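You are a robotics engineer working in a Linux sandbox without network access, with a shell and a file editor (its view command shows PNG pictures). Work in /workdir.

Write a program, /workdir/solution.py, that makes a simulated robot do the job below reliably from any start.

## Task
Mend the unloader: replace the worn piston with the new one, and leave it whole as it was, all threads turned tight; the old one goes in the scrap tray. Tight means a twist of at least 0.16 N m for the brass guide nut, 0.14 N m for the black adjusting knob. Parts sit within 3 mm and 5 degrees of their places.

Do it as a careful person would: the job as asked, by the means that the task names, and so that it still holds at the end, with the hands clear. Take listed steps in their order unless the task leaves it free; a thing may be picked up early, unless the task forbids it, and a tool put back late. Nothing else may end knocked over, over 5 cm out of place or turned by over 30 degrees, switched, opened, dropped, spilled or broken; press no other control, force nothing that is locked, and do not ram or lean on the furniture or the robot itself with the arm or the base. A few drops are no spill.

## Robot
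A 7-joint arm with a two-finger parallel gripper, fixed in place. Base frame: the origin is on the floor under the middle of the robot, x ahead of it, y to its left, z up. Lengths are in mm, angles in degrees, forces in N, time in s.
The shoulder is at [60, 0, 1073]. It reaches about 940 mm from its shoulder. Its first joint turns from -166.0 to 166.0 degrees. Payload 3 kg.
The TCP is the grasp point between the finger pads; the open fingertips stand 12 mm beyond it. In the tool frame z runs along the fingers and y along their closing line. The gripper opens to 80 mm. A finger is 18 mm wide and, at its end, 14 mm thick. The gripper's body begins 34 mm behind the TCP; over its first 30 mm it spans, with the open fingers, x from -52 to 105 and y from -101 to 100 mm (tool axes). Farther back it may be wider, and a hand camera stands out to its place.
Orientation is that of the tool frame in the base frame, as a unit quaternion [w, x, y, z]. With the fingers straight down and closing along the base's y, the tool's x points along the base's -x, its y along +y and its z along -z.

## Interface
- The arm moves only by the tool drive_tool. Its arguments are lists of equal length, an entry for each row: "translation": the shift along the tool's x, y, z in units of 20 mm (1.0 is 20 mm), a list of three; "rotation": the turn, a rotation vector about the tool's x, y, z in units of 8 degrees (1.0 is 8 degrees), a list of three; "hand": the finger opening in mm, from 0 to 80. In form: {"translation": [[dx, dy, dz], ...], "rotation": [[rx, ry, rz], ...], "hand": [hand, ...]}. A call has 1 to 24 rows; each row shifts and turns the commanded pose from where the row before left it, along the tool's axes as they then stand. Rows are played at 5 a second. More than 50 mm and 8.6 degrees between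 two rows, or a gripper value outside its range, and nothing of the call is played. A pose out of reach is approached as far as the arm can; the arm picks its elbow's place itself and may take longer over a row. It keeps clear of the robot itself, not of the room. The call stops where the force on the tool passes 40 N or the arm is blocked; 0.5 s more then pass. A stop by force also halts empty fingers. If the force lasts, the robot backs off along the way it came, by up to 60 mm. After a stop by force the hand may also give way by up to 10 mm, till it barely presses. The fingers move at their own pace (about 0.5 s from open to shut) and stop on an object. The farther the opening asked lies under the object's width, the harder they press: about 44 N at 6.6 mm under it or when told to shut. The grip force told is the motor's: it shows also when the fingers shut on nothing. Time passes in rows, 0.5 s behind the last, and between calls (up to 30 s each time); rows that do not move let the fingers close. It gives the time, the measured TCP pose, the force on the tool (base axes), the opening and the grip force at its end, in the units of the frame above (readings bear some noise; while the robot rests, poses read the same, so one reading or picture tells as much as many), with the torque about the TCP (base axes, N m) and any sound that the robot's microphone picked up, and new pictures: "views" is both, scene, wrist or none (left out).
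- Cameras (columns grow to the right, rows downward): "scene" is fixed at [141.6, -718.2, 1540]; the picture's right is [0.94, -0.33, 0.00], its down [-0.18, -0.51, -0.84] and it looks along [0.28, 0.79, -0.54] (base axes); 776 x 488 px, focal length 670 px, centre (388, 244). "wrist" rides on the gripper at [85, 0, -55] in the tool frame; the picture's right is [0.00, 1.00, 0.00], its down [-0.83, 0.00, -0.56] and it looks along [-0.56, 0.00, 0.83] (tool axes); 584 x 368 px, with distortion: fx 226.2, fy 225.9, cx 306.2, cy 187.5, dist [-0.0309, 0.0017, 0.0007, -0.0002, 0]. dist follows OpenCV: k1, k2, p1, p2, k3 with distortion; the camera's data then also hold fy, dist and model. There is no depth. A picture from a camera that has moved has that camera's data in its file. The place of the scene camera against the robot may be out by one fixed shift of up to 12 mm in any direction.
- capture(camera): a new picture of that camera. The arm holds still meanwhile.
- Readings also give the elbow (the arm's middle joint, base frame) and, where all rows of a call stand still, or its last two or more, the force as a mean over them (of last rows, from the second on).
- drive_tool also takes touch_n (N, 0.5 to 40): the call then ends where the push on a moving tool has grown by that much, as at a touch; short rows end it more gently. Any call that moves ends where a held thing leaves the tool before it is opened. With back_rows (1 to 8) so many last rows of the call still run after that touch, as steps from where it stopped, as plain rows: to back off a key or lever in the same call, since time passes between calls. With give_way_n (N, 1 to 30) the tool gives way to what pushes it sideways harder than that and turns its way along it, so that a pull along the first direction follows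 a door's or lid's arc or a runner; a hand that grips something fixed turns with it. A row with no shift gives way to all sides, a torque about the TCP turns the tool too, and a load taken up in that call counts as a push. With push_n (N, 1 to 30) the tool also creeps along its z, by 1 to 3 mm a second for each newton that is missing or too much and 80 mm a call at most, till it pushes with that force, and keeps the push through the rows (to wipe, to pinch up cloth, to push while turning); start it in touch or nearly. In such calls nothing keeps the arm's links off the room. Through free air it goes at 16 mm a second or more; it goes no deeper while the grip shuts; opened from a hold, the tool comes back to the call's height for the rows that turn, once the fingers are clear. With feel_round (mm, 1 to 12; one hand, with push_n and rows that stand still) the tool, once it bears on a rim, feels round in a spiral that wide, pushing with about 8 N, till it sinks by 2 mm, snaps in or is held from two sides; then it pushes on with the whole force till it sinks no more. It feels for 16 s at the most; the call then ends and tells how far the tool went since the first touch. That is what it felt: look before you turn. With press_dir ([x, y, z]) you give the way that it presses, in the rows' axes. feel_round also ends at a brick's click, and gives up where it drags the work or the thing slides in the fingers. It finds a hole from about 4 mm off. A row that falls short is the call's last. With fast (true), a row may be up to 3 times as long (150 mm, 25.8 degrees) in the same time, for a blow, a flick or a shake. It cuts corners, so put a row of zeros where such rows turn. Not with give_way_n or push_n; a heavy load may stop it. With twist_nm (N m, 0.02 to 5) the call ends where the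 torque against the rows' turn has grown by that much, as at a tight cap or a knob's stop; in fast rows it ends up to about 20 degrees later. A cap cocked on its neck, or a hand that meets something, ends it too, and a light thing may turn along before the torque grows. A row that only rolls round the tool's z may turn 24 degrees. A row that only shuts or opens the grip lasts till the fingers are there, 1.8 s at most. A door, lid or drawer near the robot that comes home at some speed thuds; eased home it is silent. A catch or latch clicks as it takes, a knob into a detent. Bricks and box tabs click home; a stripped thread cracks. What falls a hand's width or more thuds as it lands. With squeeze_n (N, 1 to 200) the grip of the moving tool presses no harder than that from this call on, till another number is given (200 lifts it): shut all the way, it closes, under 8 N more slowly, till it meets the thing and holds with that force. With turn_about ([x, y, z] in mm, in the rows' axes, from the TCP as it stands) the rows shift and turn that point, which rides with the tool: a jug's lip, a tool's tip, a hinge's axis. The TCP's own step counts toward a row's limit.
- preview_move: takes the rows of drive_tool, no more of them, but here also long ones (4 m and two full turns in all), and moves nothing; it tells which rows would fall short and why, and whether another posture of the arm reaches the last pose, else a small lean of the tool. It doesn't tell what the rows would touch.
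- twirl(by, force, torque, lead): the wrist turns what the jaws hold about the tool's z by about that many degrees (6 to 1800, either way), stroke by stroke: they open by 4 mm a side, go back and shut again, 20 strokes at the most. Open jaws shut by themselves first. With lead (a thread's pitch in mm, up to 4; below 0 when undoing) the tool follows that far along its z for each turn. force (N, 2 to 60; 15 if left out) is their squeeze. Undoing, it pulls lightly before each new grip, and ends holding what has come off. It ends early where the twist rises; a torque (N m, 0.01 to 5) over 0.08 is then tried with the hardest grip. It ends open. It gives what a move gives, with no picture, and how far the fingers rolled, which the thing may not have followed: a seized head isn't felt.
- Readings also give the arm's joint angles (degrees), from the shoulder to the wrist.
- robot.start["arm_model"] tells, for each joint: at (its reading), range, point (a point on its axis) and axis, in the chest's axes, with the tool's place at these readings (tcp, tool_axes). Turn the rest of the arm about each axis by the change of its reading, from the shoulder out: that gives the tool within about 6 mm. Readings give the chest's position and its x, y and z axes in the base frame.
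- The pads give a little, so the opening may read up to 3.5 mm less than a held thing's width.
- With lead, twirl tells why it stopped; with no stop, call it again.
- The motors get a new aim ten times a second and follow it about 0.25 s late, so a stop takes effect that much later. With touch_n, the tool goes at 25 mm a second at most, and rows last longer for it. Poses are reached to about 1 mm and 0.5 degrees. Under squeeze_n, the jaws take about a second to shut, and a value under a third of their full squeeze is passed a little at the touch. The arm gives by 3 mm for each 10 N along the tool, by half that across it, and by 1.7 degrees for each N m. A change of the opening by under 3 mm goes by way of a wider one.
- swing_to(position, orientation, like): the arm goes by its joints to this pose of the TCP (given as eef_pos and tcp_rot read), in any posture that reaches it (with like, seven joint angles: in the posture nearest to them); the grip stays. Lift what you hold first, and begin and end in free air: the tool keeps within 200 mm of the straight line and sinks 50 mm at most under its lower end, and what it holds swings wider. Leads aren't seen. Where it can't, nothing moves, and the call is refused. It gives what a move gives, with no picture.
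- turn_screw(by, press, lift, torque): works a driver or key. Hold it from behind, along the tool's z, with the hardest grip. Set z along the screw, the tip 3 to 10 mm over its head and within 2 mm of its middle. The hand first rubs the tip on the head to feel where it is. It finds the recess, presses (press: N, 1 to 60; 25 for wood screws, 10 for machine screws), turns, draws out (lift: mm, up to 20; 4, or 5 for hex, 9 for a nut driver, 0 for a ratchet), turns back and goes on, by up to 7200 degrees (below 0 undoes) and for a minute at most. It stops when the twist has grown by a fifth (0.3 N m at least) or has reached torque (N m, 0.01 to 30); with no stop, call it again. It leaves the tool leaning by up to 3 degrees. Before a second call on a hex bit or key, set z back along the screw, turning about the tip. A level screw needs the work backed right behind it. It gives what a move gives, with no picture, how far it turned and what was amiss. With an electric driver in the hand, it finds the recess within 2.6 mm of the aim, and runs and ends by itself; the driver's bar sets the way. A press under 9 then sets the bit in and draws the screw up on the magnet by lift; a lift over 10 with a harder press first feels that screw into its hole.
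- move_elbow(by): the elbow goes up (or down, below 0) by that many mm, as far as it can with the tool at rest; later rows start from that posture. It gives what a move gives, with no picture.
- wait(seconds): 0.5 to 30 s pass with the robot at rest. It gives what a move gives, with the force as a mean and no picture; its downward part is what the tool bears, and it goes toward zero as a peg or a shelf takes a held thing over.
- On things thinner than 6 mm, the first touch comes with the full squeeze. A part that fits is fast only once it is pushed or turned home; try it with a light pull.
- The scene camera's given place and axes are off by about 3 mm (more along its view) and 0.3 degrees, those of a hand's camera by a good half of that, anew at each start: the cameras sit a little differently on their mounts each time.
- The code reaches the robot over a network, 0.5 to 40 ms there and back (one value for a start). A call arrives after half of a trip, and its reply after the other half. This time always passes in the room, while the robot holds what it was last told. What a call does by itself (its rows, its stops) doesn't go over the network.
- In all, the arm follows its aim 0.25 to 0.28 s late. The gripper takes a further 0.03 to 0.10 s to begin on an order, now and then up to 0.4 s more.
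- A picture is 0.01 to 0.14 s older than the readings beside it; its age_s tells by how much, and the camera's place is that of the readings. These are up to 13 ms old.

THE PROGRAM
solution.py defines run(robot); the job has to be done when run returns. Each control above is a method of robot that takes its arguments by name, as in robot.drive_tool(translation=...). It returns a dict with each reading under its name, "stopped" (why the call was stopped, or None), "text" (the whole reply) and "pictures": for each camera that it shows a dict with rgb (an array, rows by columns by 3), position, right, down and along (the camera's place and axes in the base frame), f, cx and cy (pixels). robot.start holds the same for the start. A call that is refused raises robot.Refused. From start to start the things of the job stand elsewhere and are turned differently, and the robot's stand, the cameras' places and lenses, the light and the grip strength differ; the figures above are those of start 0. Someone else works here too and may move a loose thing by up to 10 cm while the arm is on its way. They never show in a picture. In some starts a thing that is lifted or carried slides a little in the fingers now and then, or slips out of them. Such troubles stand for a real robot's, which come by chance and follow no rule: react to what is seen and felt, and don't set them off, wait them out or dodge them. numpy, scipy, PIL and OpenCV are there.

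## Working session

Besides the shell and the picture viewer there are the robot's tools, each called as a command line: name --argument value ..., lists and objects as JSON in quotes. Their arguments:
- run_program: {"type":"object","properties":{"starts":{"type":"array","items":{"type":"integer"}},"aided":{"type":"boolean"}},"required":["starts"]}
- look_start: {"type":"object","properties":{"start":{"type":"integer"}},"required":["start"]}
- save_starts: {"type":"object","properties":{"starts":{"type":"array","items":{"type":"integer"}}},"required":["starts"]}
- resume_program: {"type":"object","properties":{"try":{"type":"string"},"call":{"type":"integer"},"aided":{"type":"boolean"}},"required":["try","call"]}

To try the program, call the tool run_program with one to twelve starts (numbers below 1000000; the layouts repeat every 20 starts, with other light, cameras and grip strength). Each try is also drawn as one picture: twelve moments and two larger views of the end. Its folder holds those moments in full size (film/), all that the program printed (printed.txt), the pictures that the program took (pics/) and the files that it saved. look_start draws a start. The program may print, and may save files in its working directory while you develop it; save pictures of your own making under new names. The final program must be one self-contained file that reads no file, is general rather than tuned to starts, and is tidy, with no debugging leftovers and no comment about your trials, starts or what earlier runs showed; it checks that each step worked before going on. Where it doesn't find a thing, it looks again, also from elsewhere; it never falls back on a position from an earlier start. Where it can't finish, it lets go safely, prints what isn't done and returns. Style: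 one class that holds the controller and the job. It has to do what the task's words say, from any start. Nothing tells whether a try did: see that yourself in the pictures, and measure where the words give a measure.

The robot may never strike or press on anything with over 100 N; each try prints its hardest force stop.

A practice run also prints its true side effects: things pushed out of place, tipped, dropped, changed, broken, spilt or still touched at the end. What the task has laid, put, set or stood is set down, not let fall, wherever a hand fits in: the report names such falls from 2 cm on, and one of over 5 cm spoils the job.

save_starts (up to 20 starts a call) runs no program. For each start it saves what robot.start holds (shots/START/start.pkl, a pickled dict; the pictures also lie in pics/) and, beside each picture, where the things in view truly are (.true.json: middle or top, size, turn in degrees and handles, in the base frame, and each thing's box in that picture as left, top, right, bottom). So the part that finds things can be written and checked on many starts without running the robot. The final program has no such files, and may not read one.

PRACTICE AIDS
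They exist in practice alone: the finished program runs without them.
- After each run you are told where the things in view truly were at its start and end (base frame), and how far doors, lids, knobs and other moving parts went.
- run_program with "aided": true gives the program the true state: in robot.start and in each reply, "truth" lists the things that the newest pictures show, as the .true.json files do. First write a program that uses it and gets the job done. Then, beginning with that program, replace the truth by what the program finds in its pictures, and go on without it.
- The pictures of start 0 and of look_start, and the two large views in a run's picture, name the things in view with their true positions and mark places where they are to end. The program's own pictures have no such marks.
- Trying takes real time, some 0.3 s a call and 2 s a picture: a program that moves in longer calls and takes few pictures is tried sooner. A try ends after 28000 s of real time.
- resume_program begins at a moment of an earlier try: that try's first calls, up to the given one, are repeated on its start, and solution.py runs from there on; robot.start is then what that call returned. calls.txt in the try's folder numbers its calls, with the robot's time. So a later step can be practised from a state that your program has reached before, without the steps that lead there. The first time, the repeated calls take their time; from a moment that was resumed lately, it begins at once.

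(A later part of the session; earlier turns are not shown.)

```bash
cd /workdir && cat src/0_head.py src/a_geom.py src/b_shapes.py
```

```text
"""Mends an unloader valve: strips it, scraps the worn piston, fits the new one and screws it together.

Things are found by fitting the edges of their known shapes to the pictures. Every step begins by
looking for its part, so a part that was moved or has slipped is found, stood up and fetched again.
"""
import itertools
from types import SimpleNamespace as Record

import cv2
import numpy as np
from scipy.spatial.transform import Rotation

UP = np.array([0.0, 0.0, 1.0])


# ---------------------------------------------------------------- poses (4 x 4, mm and degrees)

def frame(position=(0, 0, 0), yaw=0.0, lean=0.0, spin=0.0):
    """A pose whose z axis leans from the upright toward the heading `yaw`."""
    pose = np.eye(4)
    pose[:3, :3] = Rotation.from_euler("ZYZ", [yaw, lean, spin], degrees=True).as_matrix()
    pose[:3, 3] = position
    return pose


def nudged(pose, step):
    """The pose shifted by step[:3] and turned about its origin by the rotation vector step[3:]."""
    pose = pose.copy()
    pose[:3, 3] += step[:3]
    pose[:3, :3] = Rotation.from_rotvec(step[3:], degrees=True).as_matrix() @ pose[:3, :3]
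    return pose


def outward(pose, points):
    return np.asarray(points, float) @ pose[:3, :3].T + pose[:3, 3]


def inward(pose, points):
    return (np.asarray(points, float) - pose[:3, 3]) @ pose[:3, :3]


def unit(vectors):
    return vectors / (np.linalg.norm(vectors, axis=-1, keepdims=True) + 1e-12)


def heading(vector):
    return float(np.degrees(np.arctan2(vector[1], vector[0])))


def leaning(pose):
    return float(np.degrees(np.arccos(np.clip(pose[2, 2], -1, 1))))


def swung(pose, direction):
    """The pose turned by the shortest way, of less than a right angle, till its z axis has that direction."""
    normal = np.cross(pose[:3, 2], unit(direction))
    return nudged(pose, [0, 0, 0, *(unit(normal) * np.degrees(np.arcsin(np.linalg.norm(normal))))])


def settled(pose):
    """The pose tipped to stand or to lie, whichever is nearer."""
    return swung(pose, pose[:3, 2] * (UP if abs(pose[2, 2]) > 0.7 else 1 - UP))


def wrapped(angle, period=360):
    return (angle + period / 2) % period - period / 2


def lattice(*axes):
    return np.array(list(itertools.product(*axes)), float)


# ---------------------------------------------------------------- shapes, as the edges they show

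def polygon(radius, sides=24, x=0.0, y=0.0):
    angles = np.arange(sides) * 2 * np.pi / sides
    return np.c_[x + radius * np.cos(angles), y + radius * np.sin(angles)]


def oblong(x0, x1, y0, y1):
    return np.array([[x0, y0], [x1, y0], [x1, y1], [x0, y1]], float)


def line(corners, face=UP, wall=0, spacing=4):
    """Edge samples (point, tangent, two face normals) along a line drawn on a face."""
    corners = np.array(corners, float)
    edges = []
    for a, b in zip(corners, corners[1:]):
        count = int(np.ceil(np.linalg.norm(b - a) / spacing))
        along = unit(b - a)
        for share in (np.arange(count) + 0.5) / count:
            edges.append([a + share * (b - a), along, face * np.ones(3), wall * np.cross(along, UP)])
    return Record(edges=np.array(edges), limb=np.zeros(len(edges), bool), hulls=[], corners=corners)


def rim(corners, z, face=UP, wall=1):
    """A level loop. With wall=0 it is a mark on the face; with face=0, a band round the wall."""
    return line([[x, y, z] for x, y in (*corners, corners[0])], face, wall)


def prism(corners, z0, z1):
    """A convex upright prism: its two rims, its limbs, and the half spaces that bound it."""
    sides = np.roll(corners, -1, axis=0) - corners
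    normals = unit(np.c_[sides[:, 1], -sides[:, 0], np.zeros(len(sides))])
    hull = np.r_[np.c_[normals, (normals[:, :2] * corners).sum(1)], [[0, 0, 1, z1], [0, 0, -1, -z0]]]
    count = int(np.ceil((z1 - z0) / 4))
    edges = [[[*corner, z0 + (z1 - z0) * (i + 0.5) / count], UP, before, after]
             for corner, before, after in zip(corners, np.roll(normals, 1, axis=0), normals)
             for i in range(count)]
    limbs = Record(edges=np.array(edges), limb=np.ones(len(edges), bool), hulls=[hull],
                   corners=np.zeros((0, 3)))
    return joined(limbs, rim(corners, z0, -UP), rim(corners, z1))


def joined(*shapes, screens=()):
    """One shape out of several. Screens hide what lies behind them but show no edges."""
    return Record(edges=np.concatenate([shape.edges for shape in shapes]),
                  limb=np.concatenate([shape.limb for shape in shapes]),
                  corners=np.concatenate([shape.corners for shape in shapes]),
                  hulls=[hull for shape in (*shapes, *screens) for hull in shape.hulls])


def clear_of(points, things, margin):
    """Whether the points keep the margin from all of the (shape, pose) things."""
    return all((inward(pose, points) @ hull[:, :3].T - hull[:, 3]).max(1).min() > margin
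               for shape, pose in things for hull in shape.hulls)


# ---------------------------------------------------------------- pictures

DIRECTIONS = 12


def camera_of(picture):
    return np.r_[np.column_stack([picture[key] for key in ("right", "down", "along", "position")]), [[0, 0, 0, 1]]]


def make_view(picture, camera, screens=()):
    """A picture as brightness, yellowness and redness, with its camera and what hides things."""
    rgb = cv2.GaussianBlur(np.asarray(picture["rgb"], np.float32), (0, 0), 0.7)
    rgb /= np.median(rgb[::4, ::4], axis=(0, 1)) + 1
    colour = rgb @ np.array([[1 / 3, 1 / 3, 1 / 3], [0.5, 0.5, -1], [1, -1, 0]], np.float32).T
    lens = (picture["f"], picture.get("fy", picture["f"]), picture["cx"], picture["cy"],
            *picture.get("dist", np.zeros(5)))
    return Record(colour=colour, camera=camera, lens=lens, screens=list(screens), heeded=True, maps={})


def project(view, points):
    fx, fy, cx, cy, k1, k2, p1, p2, k3 = view.lens
    seen = inward(view.camera, points)
    x, y = np.moveaxis(np.clip(seen[..., :2] / np.maximum(seen[..., 2:], 1), -2, 2), -1, 0)
    r = x * x + y * y
    bulge = 1 + r * (k1 + r * (k2 + r * k3))
    return np.stack([cx - 0.5 + fx * (x * bulge + 2 * p1 * x * y + p2 * (r + 2 * x * x)),
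                     cy - 0.5 + fy * (y * bulge + p1 * (r + 2 * y * y) + 2 * p2 * x * y)], -1)


def framed(view, pixels):
    return ((pixels > 2) & (pixels < np.array(view.colour.shape[1::-1]) - 3)).all(-1)


def sample(image, pixels):
    """The image's values at a two-dimensional array of pixels."""
    return cv2.remap(image, pixels.astype(np.float32), None, cv2.INTER_CUBIC,
                     borderMode=cv2.BORDER_REPLICATE)


def hidden(view, points, screens):
    """Which of the points lie behind one of the (shape, pose) screens."""
    behind = np.zeros(len(points), bool)
    for shape, pose in screens:
        start, eye = inward(pose, points), inward(pose, view.camera[:3, 3])
        for hull in shape.hulls:
            gap = hull[:, 3] - 0.1 - start @ hull[:, :3].T
            rate = (eye - start) @ hull[:, :3].T + 1e-9
            enters = np.where(rate < 0, gap / rate, 0).max(1)
            leaves = np.where(rate > 0, gap / rate, 1).min(1)
            behind |= enters < leaves
    return behind


def facing(view, shape, pose):
    """Indices of the shape's edge samples that are turned toward the camera."""
    sight = inward(pose, view.camera[:3, 3]) - shape.edges[:, :1]
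    first, second = (shape.edges[:, 2:] * sight).sum(2).T > 0
    return np.flatnonzero(np.where(shape.limb, first ^ second, first | second))


def outline(view, shape, pose, screens=()):
    """Indices of the shape's edge samples that the view shows, their pixels and normals."""
    shown = facing(view, shape, pose)
    points, tangents = shape.edges[shown, 0], shape.edges[shown, 1]
    placed = outward(pose, points)
    pixels = project(view, placed)
    along = unit(project(view, outward(pose, points + 0.1 * tangents)) - pixels)
    free = framed(view, pixels) & ~hidden(view, placed, [(shape, pose), *view.screens, *screens])
    return shown[free], pixels[free], along[free, ::-1] * [1, -1]


def nearest_edges(view, pixels, normals, reach):
    """How far along each normal the likeliest edge of the picture lies, and how clear it is."""
    steps = np.arange(-2 * reach - 1, 2 * reach + 1.01, 0.5)
    line = pixels[:, None] + steps[:, None] * normals[:, None]
    aside = (normals[:, ::-1] * [1, -1])[:, None]
    left, middle, right = (sample(view.colour, line + side * aside) for side in (-1, 0, 1))
    profile = (left + 2 * middle + right) / 4
    slope = np.linalg.norm(profile[:, 2:] - profile[:, :-2], axis=2)
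    skew = np.linalg.norm(right - left, axis=2)[:, 2:-2] / 2
    before, here, after = slope[:, :-2], slope[:, 1:-1], slope[:, 2:]
    strength = np.maximum(here - skew, 0) * ((here >= before) & (here > after))
    clarity = strength ** 2 / (strength ** 2 + 0.03 ** 2)
    shift = steps[2:-2] + 0.25 * (after - before) / np.maximum(2 * here - before - after, 1e-6)
    merit = clarity * strength ** 0.3 * np.exp(-0.5 * (steps[2:-2] / reach) ** 2)
    best = np.arange(len(pixels)), merit.argmax(1)
    return np.clip(shift[best], steps[0], steps[-1]), clarity[best]


def align(arrange, spread, reaches=(4, 3, 2, 1.5, 1, 1)):
    """Finds the parameters at which the edges of arrange(parameters) meet those of the pictures.

    arrange gives a list of (view, shape, pose, screens); spread is each parameter's likely size.
    Also gives the share of the outline that the pictures bear out.
    """
    spread = np.asarray(spread, float)
    values, match = np.zeros(len(spread)), 0.0
    for reach in reaches:
        varied = [arrange(values + step) for step in 0.01 * np.eye(len(values))]
        found = []
        for i, (view, shape, pose, screens) in enumerate(arrange(values)):
            shown, pixels, normals = outline(view, shape, pose, screens)
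            if len(shown) >= 8:
                moved = [project(case[i][0], outward(case[i][2], case[i][1].edges[shown, 0])) for case in varied]
                slopes = ((np.array(moved) - pixels) * normals).sum(2).T / 0.01
                found.append((slopes, *nearest_edges(view, pixels, normals, reach)))
        if not found:
            return values, 0.0
        slopes, shifts, clarity = (np.concatenate(column) for column in zip(*found))
        step = np.zeros(len(values))
        for width in (1.5 * reach, reach, 0.6 * reach):
            weights = clarity / (1 + ((shifts - slopes @ step) / width) ** 2) ** 2
            normal = (slopes.T * weights) @ slopes + np.diag(4 / spread ** 2)
            step = np.linalg.solve(normal, (slopes.T * weights) @ shifts - 4 * values / spread ** 2)
        values = values + step
        match = float(np.mean(clarity * np.exp(-0.5 * (shifts - slopes @ step) ** 2)))
    return values, match


def ridges(view):
    """For each direction of an edge's normal: how plainly such an edge runs through each heeded pixel."""
    gx, gy = (cv2.Sobel(view.colour, -1, *order) / 8 for order in ((1, 0), (0, 1)))
    angles = np.arange(DIRECTIONS, dtype=np.float32) * np.float32(np.pi / DIRECTIONS)
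    slopes = np.array([np.linalg.norm(gx * np.cos(a) + gy * np.sin(a), axis=2) for a in angles])
    excess = np.maximum(slopes - np.roll(slopes, DIRECTIONS // 2, axis=0), 0) ** 2
    return view.heeded * excess / (cv2.dilate(slopes.max(0), np.ones((3, 3))) ** 2 + 0.03 ** 2)


def widened(maps, slack):
    disc = cv2.getStructuringElement(cv2.MORPH_ELLIPSE, (2 * slack + 1,) * 2)
    return np.array([cv2.blur(cv2.dilate(layer, disc), (3, 3)) for layer in maps])


def changes(view, earlier):
    """The view, heeding only what lies near an edge that an earlier one from about the same place lacks."""
    fresh = (ridges(view) - 2 * widened(ridges(earlier), 3)).max(0)
    return Record(**{**vars(view), "heeded": widened([fresh], 4)[0] > 0.4, "maps": {}})


def edge_maps(view, slack):
    if slack not in view.maps:
        maps = widened(ridges(view), slack)
        view.maps[slack] = maps - 0.7 * maps.mean(0)
    return view.maps[slack]


def tinted(view, tint):
    """Mask of the heeded pixels whose brightness, yellowness and redness lie within the tint's bounds."""
    if tint not in view.maps:
        shade = view.colour.copy()
        shade[..., 1:] /= shade[..., :1] + 0.05
        low, high = np.transpose(tint)
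        view.maps[tint] = ((shade > low) & (shade < high)).all(2) & view.heeded
    return view.maps[tint]


def scan(view, shape, pose, shifts, slack, screens=()):
    """How well the view's edges and colours support the shape at each of the shifts from the pose."""
    shown, _, normals = outline(view, shape, pose, screens)
    if len(shown) < 15:
        return np.zeros(len(shifts))
    some = slice(None, None, len(shown) // 100 + 1)
    points = shape.edges[shown[some], 0]
    inner = (points - shape.middle) * [0.8, 0.8, 0.95] + shape.middle
    angles = np.arctan2(normals[some, 1], normals[some, 0])
    bins = np.round(angles * DIRECTIONS / np.pi).astype(int) % DIRECTIONS
    pixels = project(view, outward(pose, [points, inner])[:, None] + shifts[:, None])
    inside = framed(view, pixels)
    x, y = np.moveaxis(np.round(pixels * inside[..., None]).astype(int), -1, 0)
    values = [edge_maps(view, slack)[bins, y[0], x[0]], tinted(view, shape.tint)[y[1], x[1]]]
    edges, tint = (values * inside).mean(2)
    return edges * np.minimum(1, tint / 0.4) * min(1, len(shown) / len(facing(view, shape, pose)) / 0.45)


def best_first(entries):
    return sorted(entries, key=lambda entry: -entry[0])


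def ranked(views, shape, poses, shifts, slack, screens=()):
    """(support, pose) for each pose at its best shift, best first."""
    found = []
    for pose in poses:
        support = np.mean([scan(view, shape, pose, shifts, slack, screens) for view in views], 0)
        found.append((support.max(), nudged(pose, [*shifts[support.argmax()], 0, 0, 0])))
    return best_first(found)


def around(radius, step):
    steps = np.arange(-radius, radius + step / 2, step)
    return lattice(steps, steps, [0])


def refine(views, shape, pose, spread, screens=(), axes=np.eye(3)):
    """The pose fitted to the views, and its match.

    spread tells how far it may shift along and turn about each of the axes, and spin about its own.
    """
    free = np.flatnonzero(spread)
    middle = frame(shape.middle)

    def posed(values):
        step = np.zeros(7)
        step[free] = values
        moved = nudged(pose @ middle, np.r_[axes @ step[:3], axes @ step[3:6]])
        return moved @ frame(-shape.middle, step[6])

    values, match = align(lambda values: [(view, shape, posed(values), screens) for view in views],
                          np.take(spread, free))
    return posed(values), match


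def search(views, shape, postures, screens):
    """(support, pose) of the shape's likeliest places on the whole bench, best first."""
    shifts, likely = around(30, 3), []
    for view in views:
        mask, found = cv2.blur(tinted(view, shape.tint).astype(np.float32), (15, 15)), []
        for tile in lattice(range(-240, 241, 60), range(-480, 361, 60), [0]):
            here = []
            for pose in frame(tile) @ np.array(postures):
                pixels = project(view, outward(pose, 10 * UP) + shifts)
                marked = framed(view, pixels) & (sample(mask, pixels[None])[0] > 0.1)
                if marked.any():
                    here += ranked([view], shape, [pose], shifts[marked], 1, screens)
            found += best_first(fit for fit in here if clear_of(outward(fit[1], [shape.middle]), screens, -5))[:2]
        likely += best_first(found)[:6]
    fitted = [refine(views, shape, pose, [8, 8, 0, 2, 2, 10, 0], screens)[0] for _, pose in likely]
    return ranked(views, shape, fitted, around(0, 1), 1, screens)


def cluttered(view, spots):
    """Which spots of the bench the view shows to have something on them."""
    contrast = cv2.morphologyEx(cv2.blur(view.colour, (3, 3)), cv2.MORPH_GRADIENT, np.ones((5, 5)))
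    pixels = project(view, np.asarray(spots)[:, None] + around(30, 2))
    return (np.linalg.norm(sample(contrast, pixels), axis=2) > 0.2).any(1)


# ---------------------------------------------------------------- the things (z from each one's foot)

def thing(shape, tint, **facts):
    low, high = shape.corners.min(0), shape.corners.max(0)
    return Record(**vars(shape), middle=(low + high) / 2, tint=tint, **facts)


def ring(radius, hole, z0, z1):
    return joined(prism(polygon(radius), z0, z1), rim(polygon(hole, 16), z1, wall=0),
                  rim(polygon(hole, 16), z0, -UP, wall=0))


def knob_shape():
    lobes = polygon(1, 32) * (25.9 + 1.5 * np.cos(np.arange(32) * np.pi / 2))[:, None]
    head = prism(lobes, 52, 76.3)
    head.hulls = prism(polygon(26.9, 8), 52, 76.3).hulls
    head.edges = head.edges[head.edges[:, 0, 2] > 52]
    head.limb = np.ones(len(head.edges), bool)
    bands = [rim(polygon(24), z, face=0) for z in (7.5, 12.6)]
    return joined(prism(polygon(23.7), 0, 54), head, *bands, rim(polygon(19.5), 0, -UP, wall=0))


def valve_shape():
    bolts = [rim(polygon(6, 12, x, y), 11.5) for x, y in lattice((-41.1, 41.1), (-51, 51))]
    body = [prism(oblong(-51, 51, -61, 61), 0, 7), prism(oblong(-30, 30, -28, 28), 0, 30),
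            prism(oblong(-22, 22, -24, 24), 0, 55), prism(oblong(-14, 14, -50, 50), 20, 48),
            prism(polygon(19), 0, 71)]
    return joined(rim(oblong(-51.6, 51.6, -61.8, 61.8), 7.2), *bolts,
                  rim(oblong(-50.9, -36.4, -38.3, 38.3), 7.2, wall=0), screens=body)


def tray_shape():
    walls = [oblong(-68, -64, -58, 58), oblong(64, 68, -58, 58), oblong(-68, 68, -58, -54), oblong(-68, 68, 54, 58)]
    tray = prism(oblong(-68.5, 68.5, -58.3, 58.3), 0, 30)
    tray.hulls = joined(*[prism(wall, 0, 30) for wall in walls]).hulls
    return tray


def leaflet_shape():
    border = line([[0, -210, 320], [0, -210, 0], [0, 210, 0], [0, 210, 320]], np.array([-1, 0, 0]))
    return joined(border, screens=[prism(oblong(0, 150, -210, 210), -100, 320)])


def nut_shape():
    return joined(prism(polygon(17.4, 6), 9, 22.6), prism(polygon(11.8), 0.3, 9.5),
                  rim(polygon(6.5, 16), 22.6, wall=0), rim(polygon(6.5, 16), 0.3, -UP, wall=0))


def finger_shape():
    lines = ([[-9, 17.5, -23.8], [-9, 8.05, -5.95], [9, 8.05, -5.95]],
             [[9, 9.4, -5], [9, 9.4, 9.5], [9, 14.4, 9.5], [9, 14.4, -5]],
             [[9, 16.6, -7.1], [9, 27, -23]])
    return joined(*[line(corners, np.array([1, 0, -1]), spacing=1.5) for corners in lines])


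def part(shape, tint, seat, length, grip, squeeze, waists, ends, flats=0, reversible=False):
    """A loose part. In the valve its foot is at the height `seat`, and it is held `grip` above its foot.

    Once fallen, it is taken across one of its `waists` or between two `ends`, each given as its height
    on the part, its width, and how far the grasp point stays short of the part's axis.
    A threaded part has a flat every `flats` degrees, and one faces the fingers at the yaw `flat_yaw`.
    """
    shape = Record(**{**vars(shape), "corners": np.r_[shape.corners, [0 * UP, length * UP]]})
    return thing(shape, tint, seat=frame(seat * UP), grip=grip, squeeze=squeeze, width=waists[0][1], waists=waists,
                 ends=ends, flats=flats, flat_yaw=flats / 2 - 90, reversible=reversible)


def piston(tint):
    shape = joined(prism(polygon(12.1), 0.6, 20.7), prism(polygon(6, 16), 20.7, 90.5))
    return part(shape, tint, seat=40, length=92, grip=74, squeeze=40,
                waists=[(64, 12, 0), (82, 12, 0), (36, 12, 0), (11, 24, 9)], ends=[(11, 21, 18)])


ANY = (-9, 9)
WHITE = ((1.1, 9), (-0.25, 0.05), (-0.2, 0.02))
PAPER = ((1.1, 9), (-0.25, 0.15), (-0.2, 0.1))
BLACK = ((0, 0.8), (-0.4, -0.03), (-0.2, 0.1))
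STEEL = ((0.9, 9), (-0.25, 0.1), (-0.3, 0.1))
BROWN = ((0, 1.3), (-0.08, 0.35), (0.06, 0.5))
BRASS = (ANY, (0.14, 9), (0.03, 0.4))
SLATE = (ANY, (-0.6, -0.1), (-9, -0.08))
BLUE = (ANY, (-9, -0.5), ANY)
RED = (ANY, ANY, (0.5, 9))

FINGER = finger_shape()
FINGER_BULK = joined(prism(oblong(-10, 10, 0, 16), -9, 10.5), prism(oblong(-11, 11, 8, 24), -18, -6),
                     prism(oblong(-12, 12, 12, 28), -45, -14))
THINGS = {
    "valve": thing(valve_shape(), SLATE),
    "leaflet": thing(leaflet_shape(), PAPER),
    "tray": thing(tray_shape(), RED),
    "holder": thing(joined(prism(oblong(-26, 26, -26, 26), 0, 18), rim(polygon(13.3), 18, wall=0)), WHITE),
    "knob": part(knob_shape(), BLACK, seat=62, length=79, grip=66, squeeze=35,
                 waists=[(66, 51, 0), (30, 47, 0)], ends=[], flats=45),
    "collar": part(ring(12.6, 6.8, 0.6, 10.5), WHITE, seat=117, length=11, grip=15, squeeze=25,
                   waists=[(6, 25, 0)], ends=[(5.5, 11, 9)], reversible=True),
    "spring": part(ring(11, 8, 2, 26.7), BLUE, seat=89, length=28, grip=17, squeeze=25,
                   waists=[(18, 22, 0)], ends=[(14, 28, 10)], reversible=True),
    "nut": part(nut_shape(), BRASS, seat=66, length=23, grip=29, squeeze=35,
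                waists=[(17, 30, 0)], ends=[(11.5, 23, 7)], flats=60),
    "worn piston": piston(BROWN),
    "new piston": piston(STEEL),
}
VALVE, KNOB = THINGS["valve"], THINGS["knob"]


def rested(shape, pose):
    """The pose shifted so that the shape rests on the bench with its middle over the origin."""
    x, y, _ = outward(pose, shape.middle)
    return frame([-x, -y, -outward(pose, shape.corners)[:, 2].min()]) @ pose


def flipped(shape, pose):
    return pose @ frame(2 * shape.middle, lean=180)


def postures(shape, slopes=(90,)):
    """The ways in which a part can stand on the bench, or lie with its axis at one of the slopes."""
    leans = (0,) if shape.reversible else (0, 180)
    standing = [frame(yaw=yaw, lean=lean) for lean in leans for yaw in range(0, shape.flats or 1, 15)]
    lying = [frame(yaw=yaw, lean=slope, spin=shape.flats / 2)
             for yaw in range(0, 180 * len(leans), 10) for slope in slopes]
    return [rested(shape, pose) for pose in standing + lying]


def on_valve(shape, pose):
    return np.hypot(*pose[:2, 3]) < 5 and leaning(pose) < 10 and pose[2, 3] < shape.seat[2, 3] + 10


def spot_valve(view, heights):
    """(support, pose) of the plate with the knob over it, tried at each blue patch and bench height."""
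    density = cv2.GaussianBlur(tinted(view, VALVE.tint).astype(np.float32), (0, 0), 14)
    rows, columns = np.nonzero((density == cv2.dilate(density, np.ones((31, 31)))) & (density > 0.08))
    fx, fy, cx, cy = view.lens[:4]
    eye = view.camera[:3, 3]
    found = []
    for i in np.argsort(-density[rows, columns])[:16]:
        ray = view.camera[:3, :3] @ [(columns[i] - cx) / fx, (rows[i] - cy) / fy, 1]
        poses = [frame(eye + ray * (z - eye[2]) / min(ray[2], -0.1), yaw)
                 for z in heights for yaw in range(-45, 46, 15)]
        for _, pose in ranked([view], VALVE, poses, around(54, 6), 2)[:2]:
            pose, _ = refine([view], VALVE, pose, [30, 30, 30, 0, 0, 10, 0], [(KNOB, pose @ KNOB.seat)])
            below = scan(view, VALVE, pose, around(0, 1), 1, [(KNOB, pose @ KNOB.seat)])[0]
            above = ranked([view], KNOB, [pose @ KNOB.seat], around(3, 3), 1)[0][0]
            found.append((below * min(1, 0.3 + above / 0.25), pose))
    return max(found, key=lambda entry: entry[0], default=(0, None))
```

```bash
cd /workdir && cat src/c_hand.py
```

```text
# ---------------------------------------------------------------- the hand

MID_YAW = 70


def hand_pose(station):
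    """The tool's pose at a station: x, y, z, yaw, and a tilt that lifts the camera."""
    return frame(station[:3], station[3], 180 + station[4])


def hand_yaw(angle):
    return wrapped(angle - MID_YAW) + MID_YAW


def station_of(pose):
    return np.array([*pose[:3, 3], hand_yaw(heading(pose[:3, 1]) - 90), np.degrees(np.arcsin(pose[2, 0]))])


def raised(station, height):
    return np.add(station, [0, 0, height, 0, 0])


def path(start, goal, pace, rate):
    """Tool poses from one station to another, at most `pace` mm and `rate` degrees apart."""
    way = np.subtract(goal, start)
    count = int(max(np.linalg.norm(way[:3]) / pace, np.linalg.norm(way[3:]) / rate)) + 2
    return np.array([hand_pose(station) for station in np.linspace(start, goal, count)])


def rows_along(poses, opening):
    steps = np.linalg.inv(poses[:-1]) @ poses[1:]
    turns = Rotation.from_matrix(steps[:, :3, :3]).as_rotvec(degrees=True)
    return dict(translation=(steps[:, :3, 3] / 20).round(6).tolist(), rotation=(turns / 8).round(6).tolist(),
                hand=[float(opening)] * len(steps))


def cloud(*spans, spacing=9):
    return lattice(*[np.linspace(low, high, (high - low) // spacing + 2) for low, high in spans])


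FINGER_POINTS = np.concatenate([cloud((-9, 9), (0, 14), (-7, 12)), cloud((-10, 10), (8, 27), (-34, -18))])
BODY_POINTS = np.concatenate([
    cloud((-21, 21), (-101, 101), (-50, -34)), cloud((-32, 32), (-101, 101), (-100, -60), spacing=14),
    cloud((-54, -30), (-30, 30), (-80, -41)), cloud((78, 100), (-15, 15), (-60, -44)),
    cloud((30, 115), (-15, 15), (-90, -60)), cloud((-60, 60), (-60, 60), (-300, -110), spacing=24)])


def hand_points(opening):
    finger = FINGER_POINTS + [0, opening / 2, 0]
    return np.concatenate([finger, finger * [1, -1, 1], BODY_POINTS])


def squared(grasp, height):
    """A part's pose in the tool's frame once the fingers, closing at that height on it, have centred it
    and turned it square to them."""
    axis = grasp[:3, 2]
    by_its_ends = abs(axis[1]) > 0.7
    pose = swung(grasp @ frame(height * UP), axis * ([0, 1, 0] if by_its_ends else [1, 0, 1]))
    pose[1, 3] = 0
    return pose @ frame(-height * UP)
```

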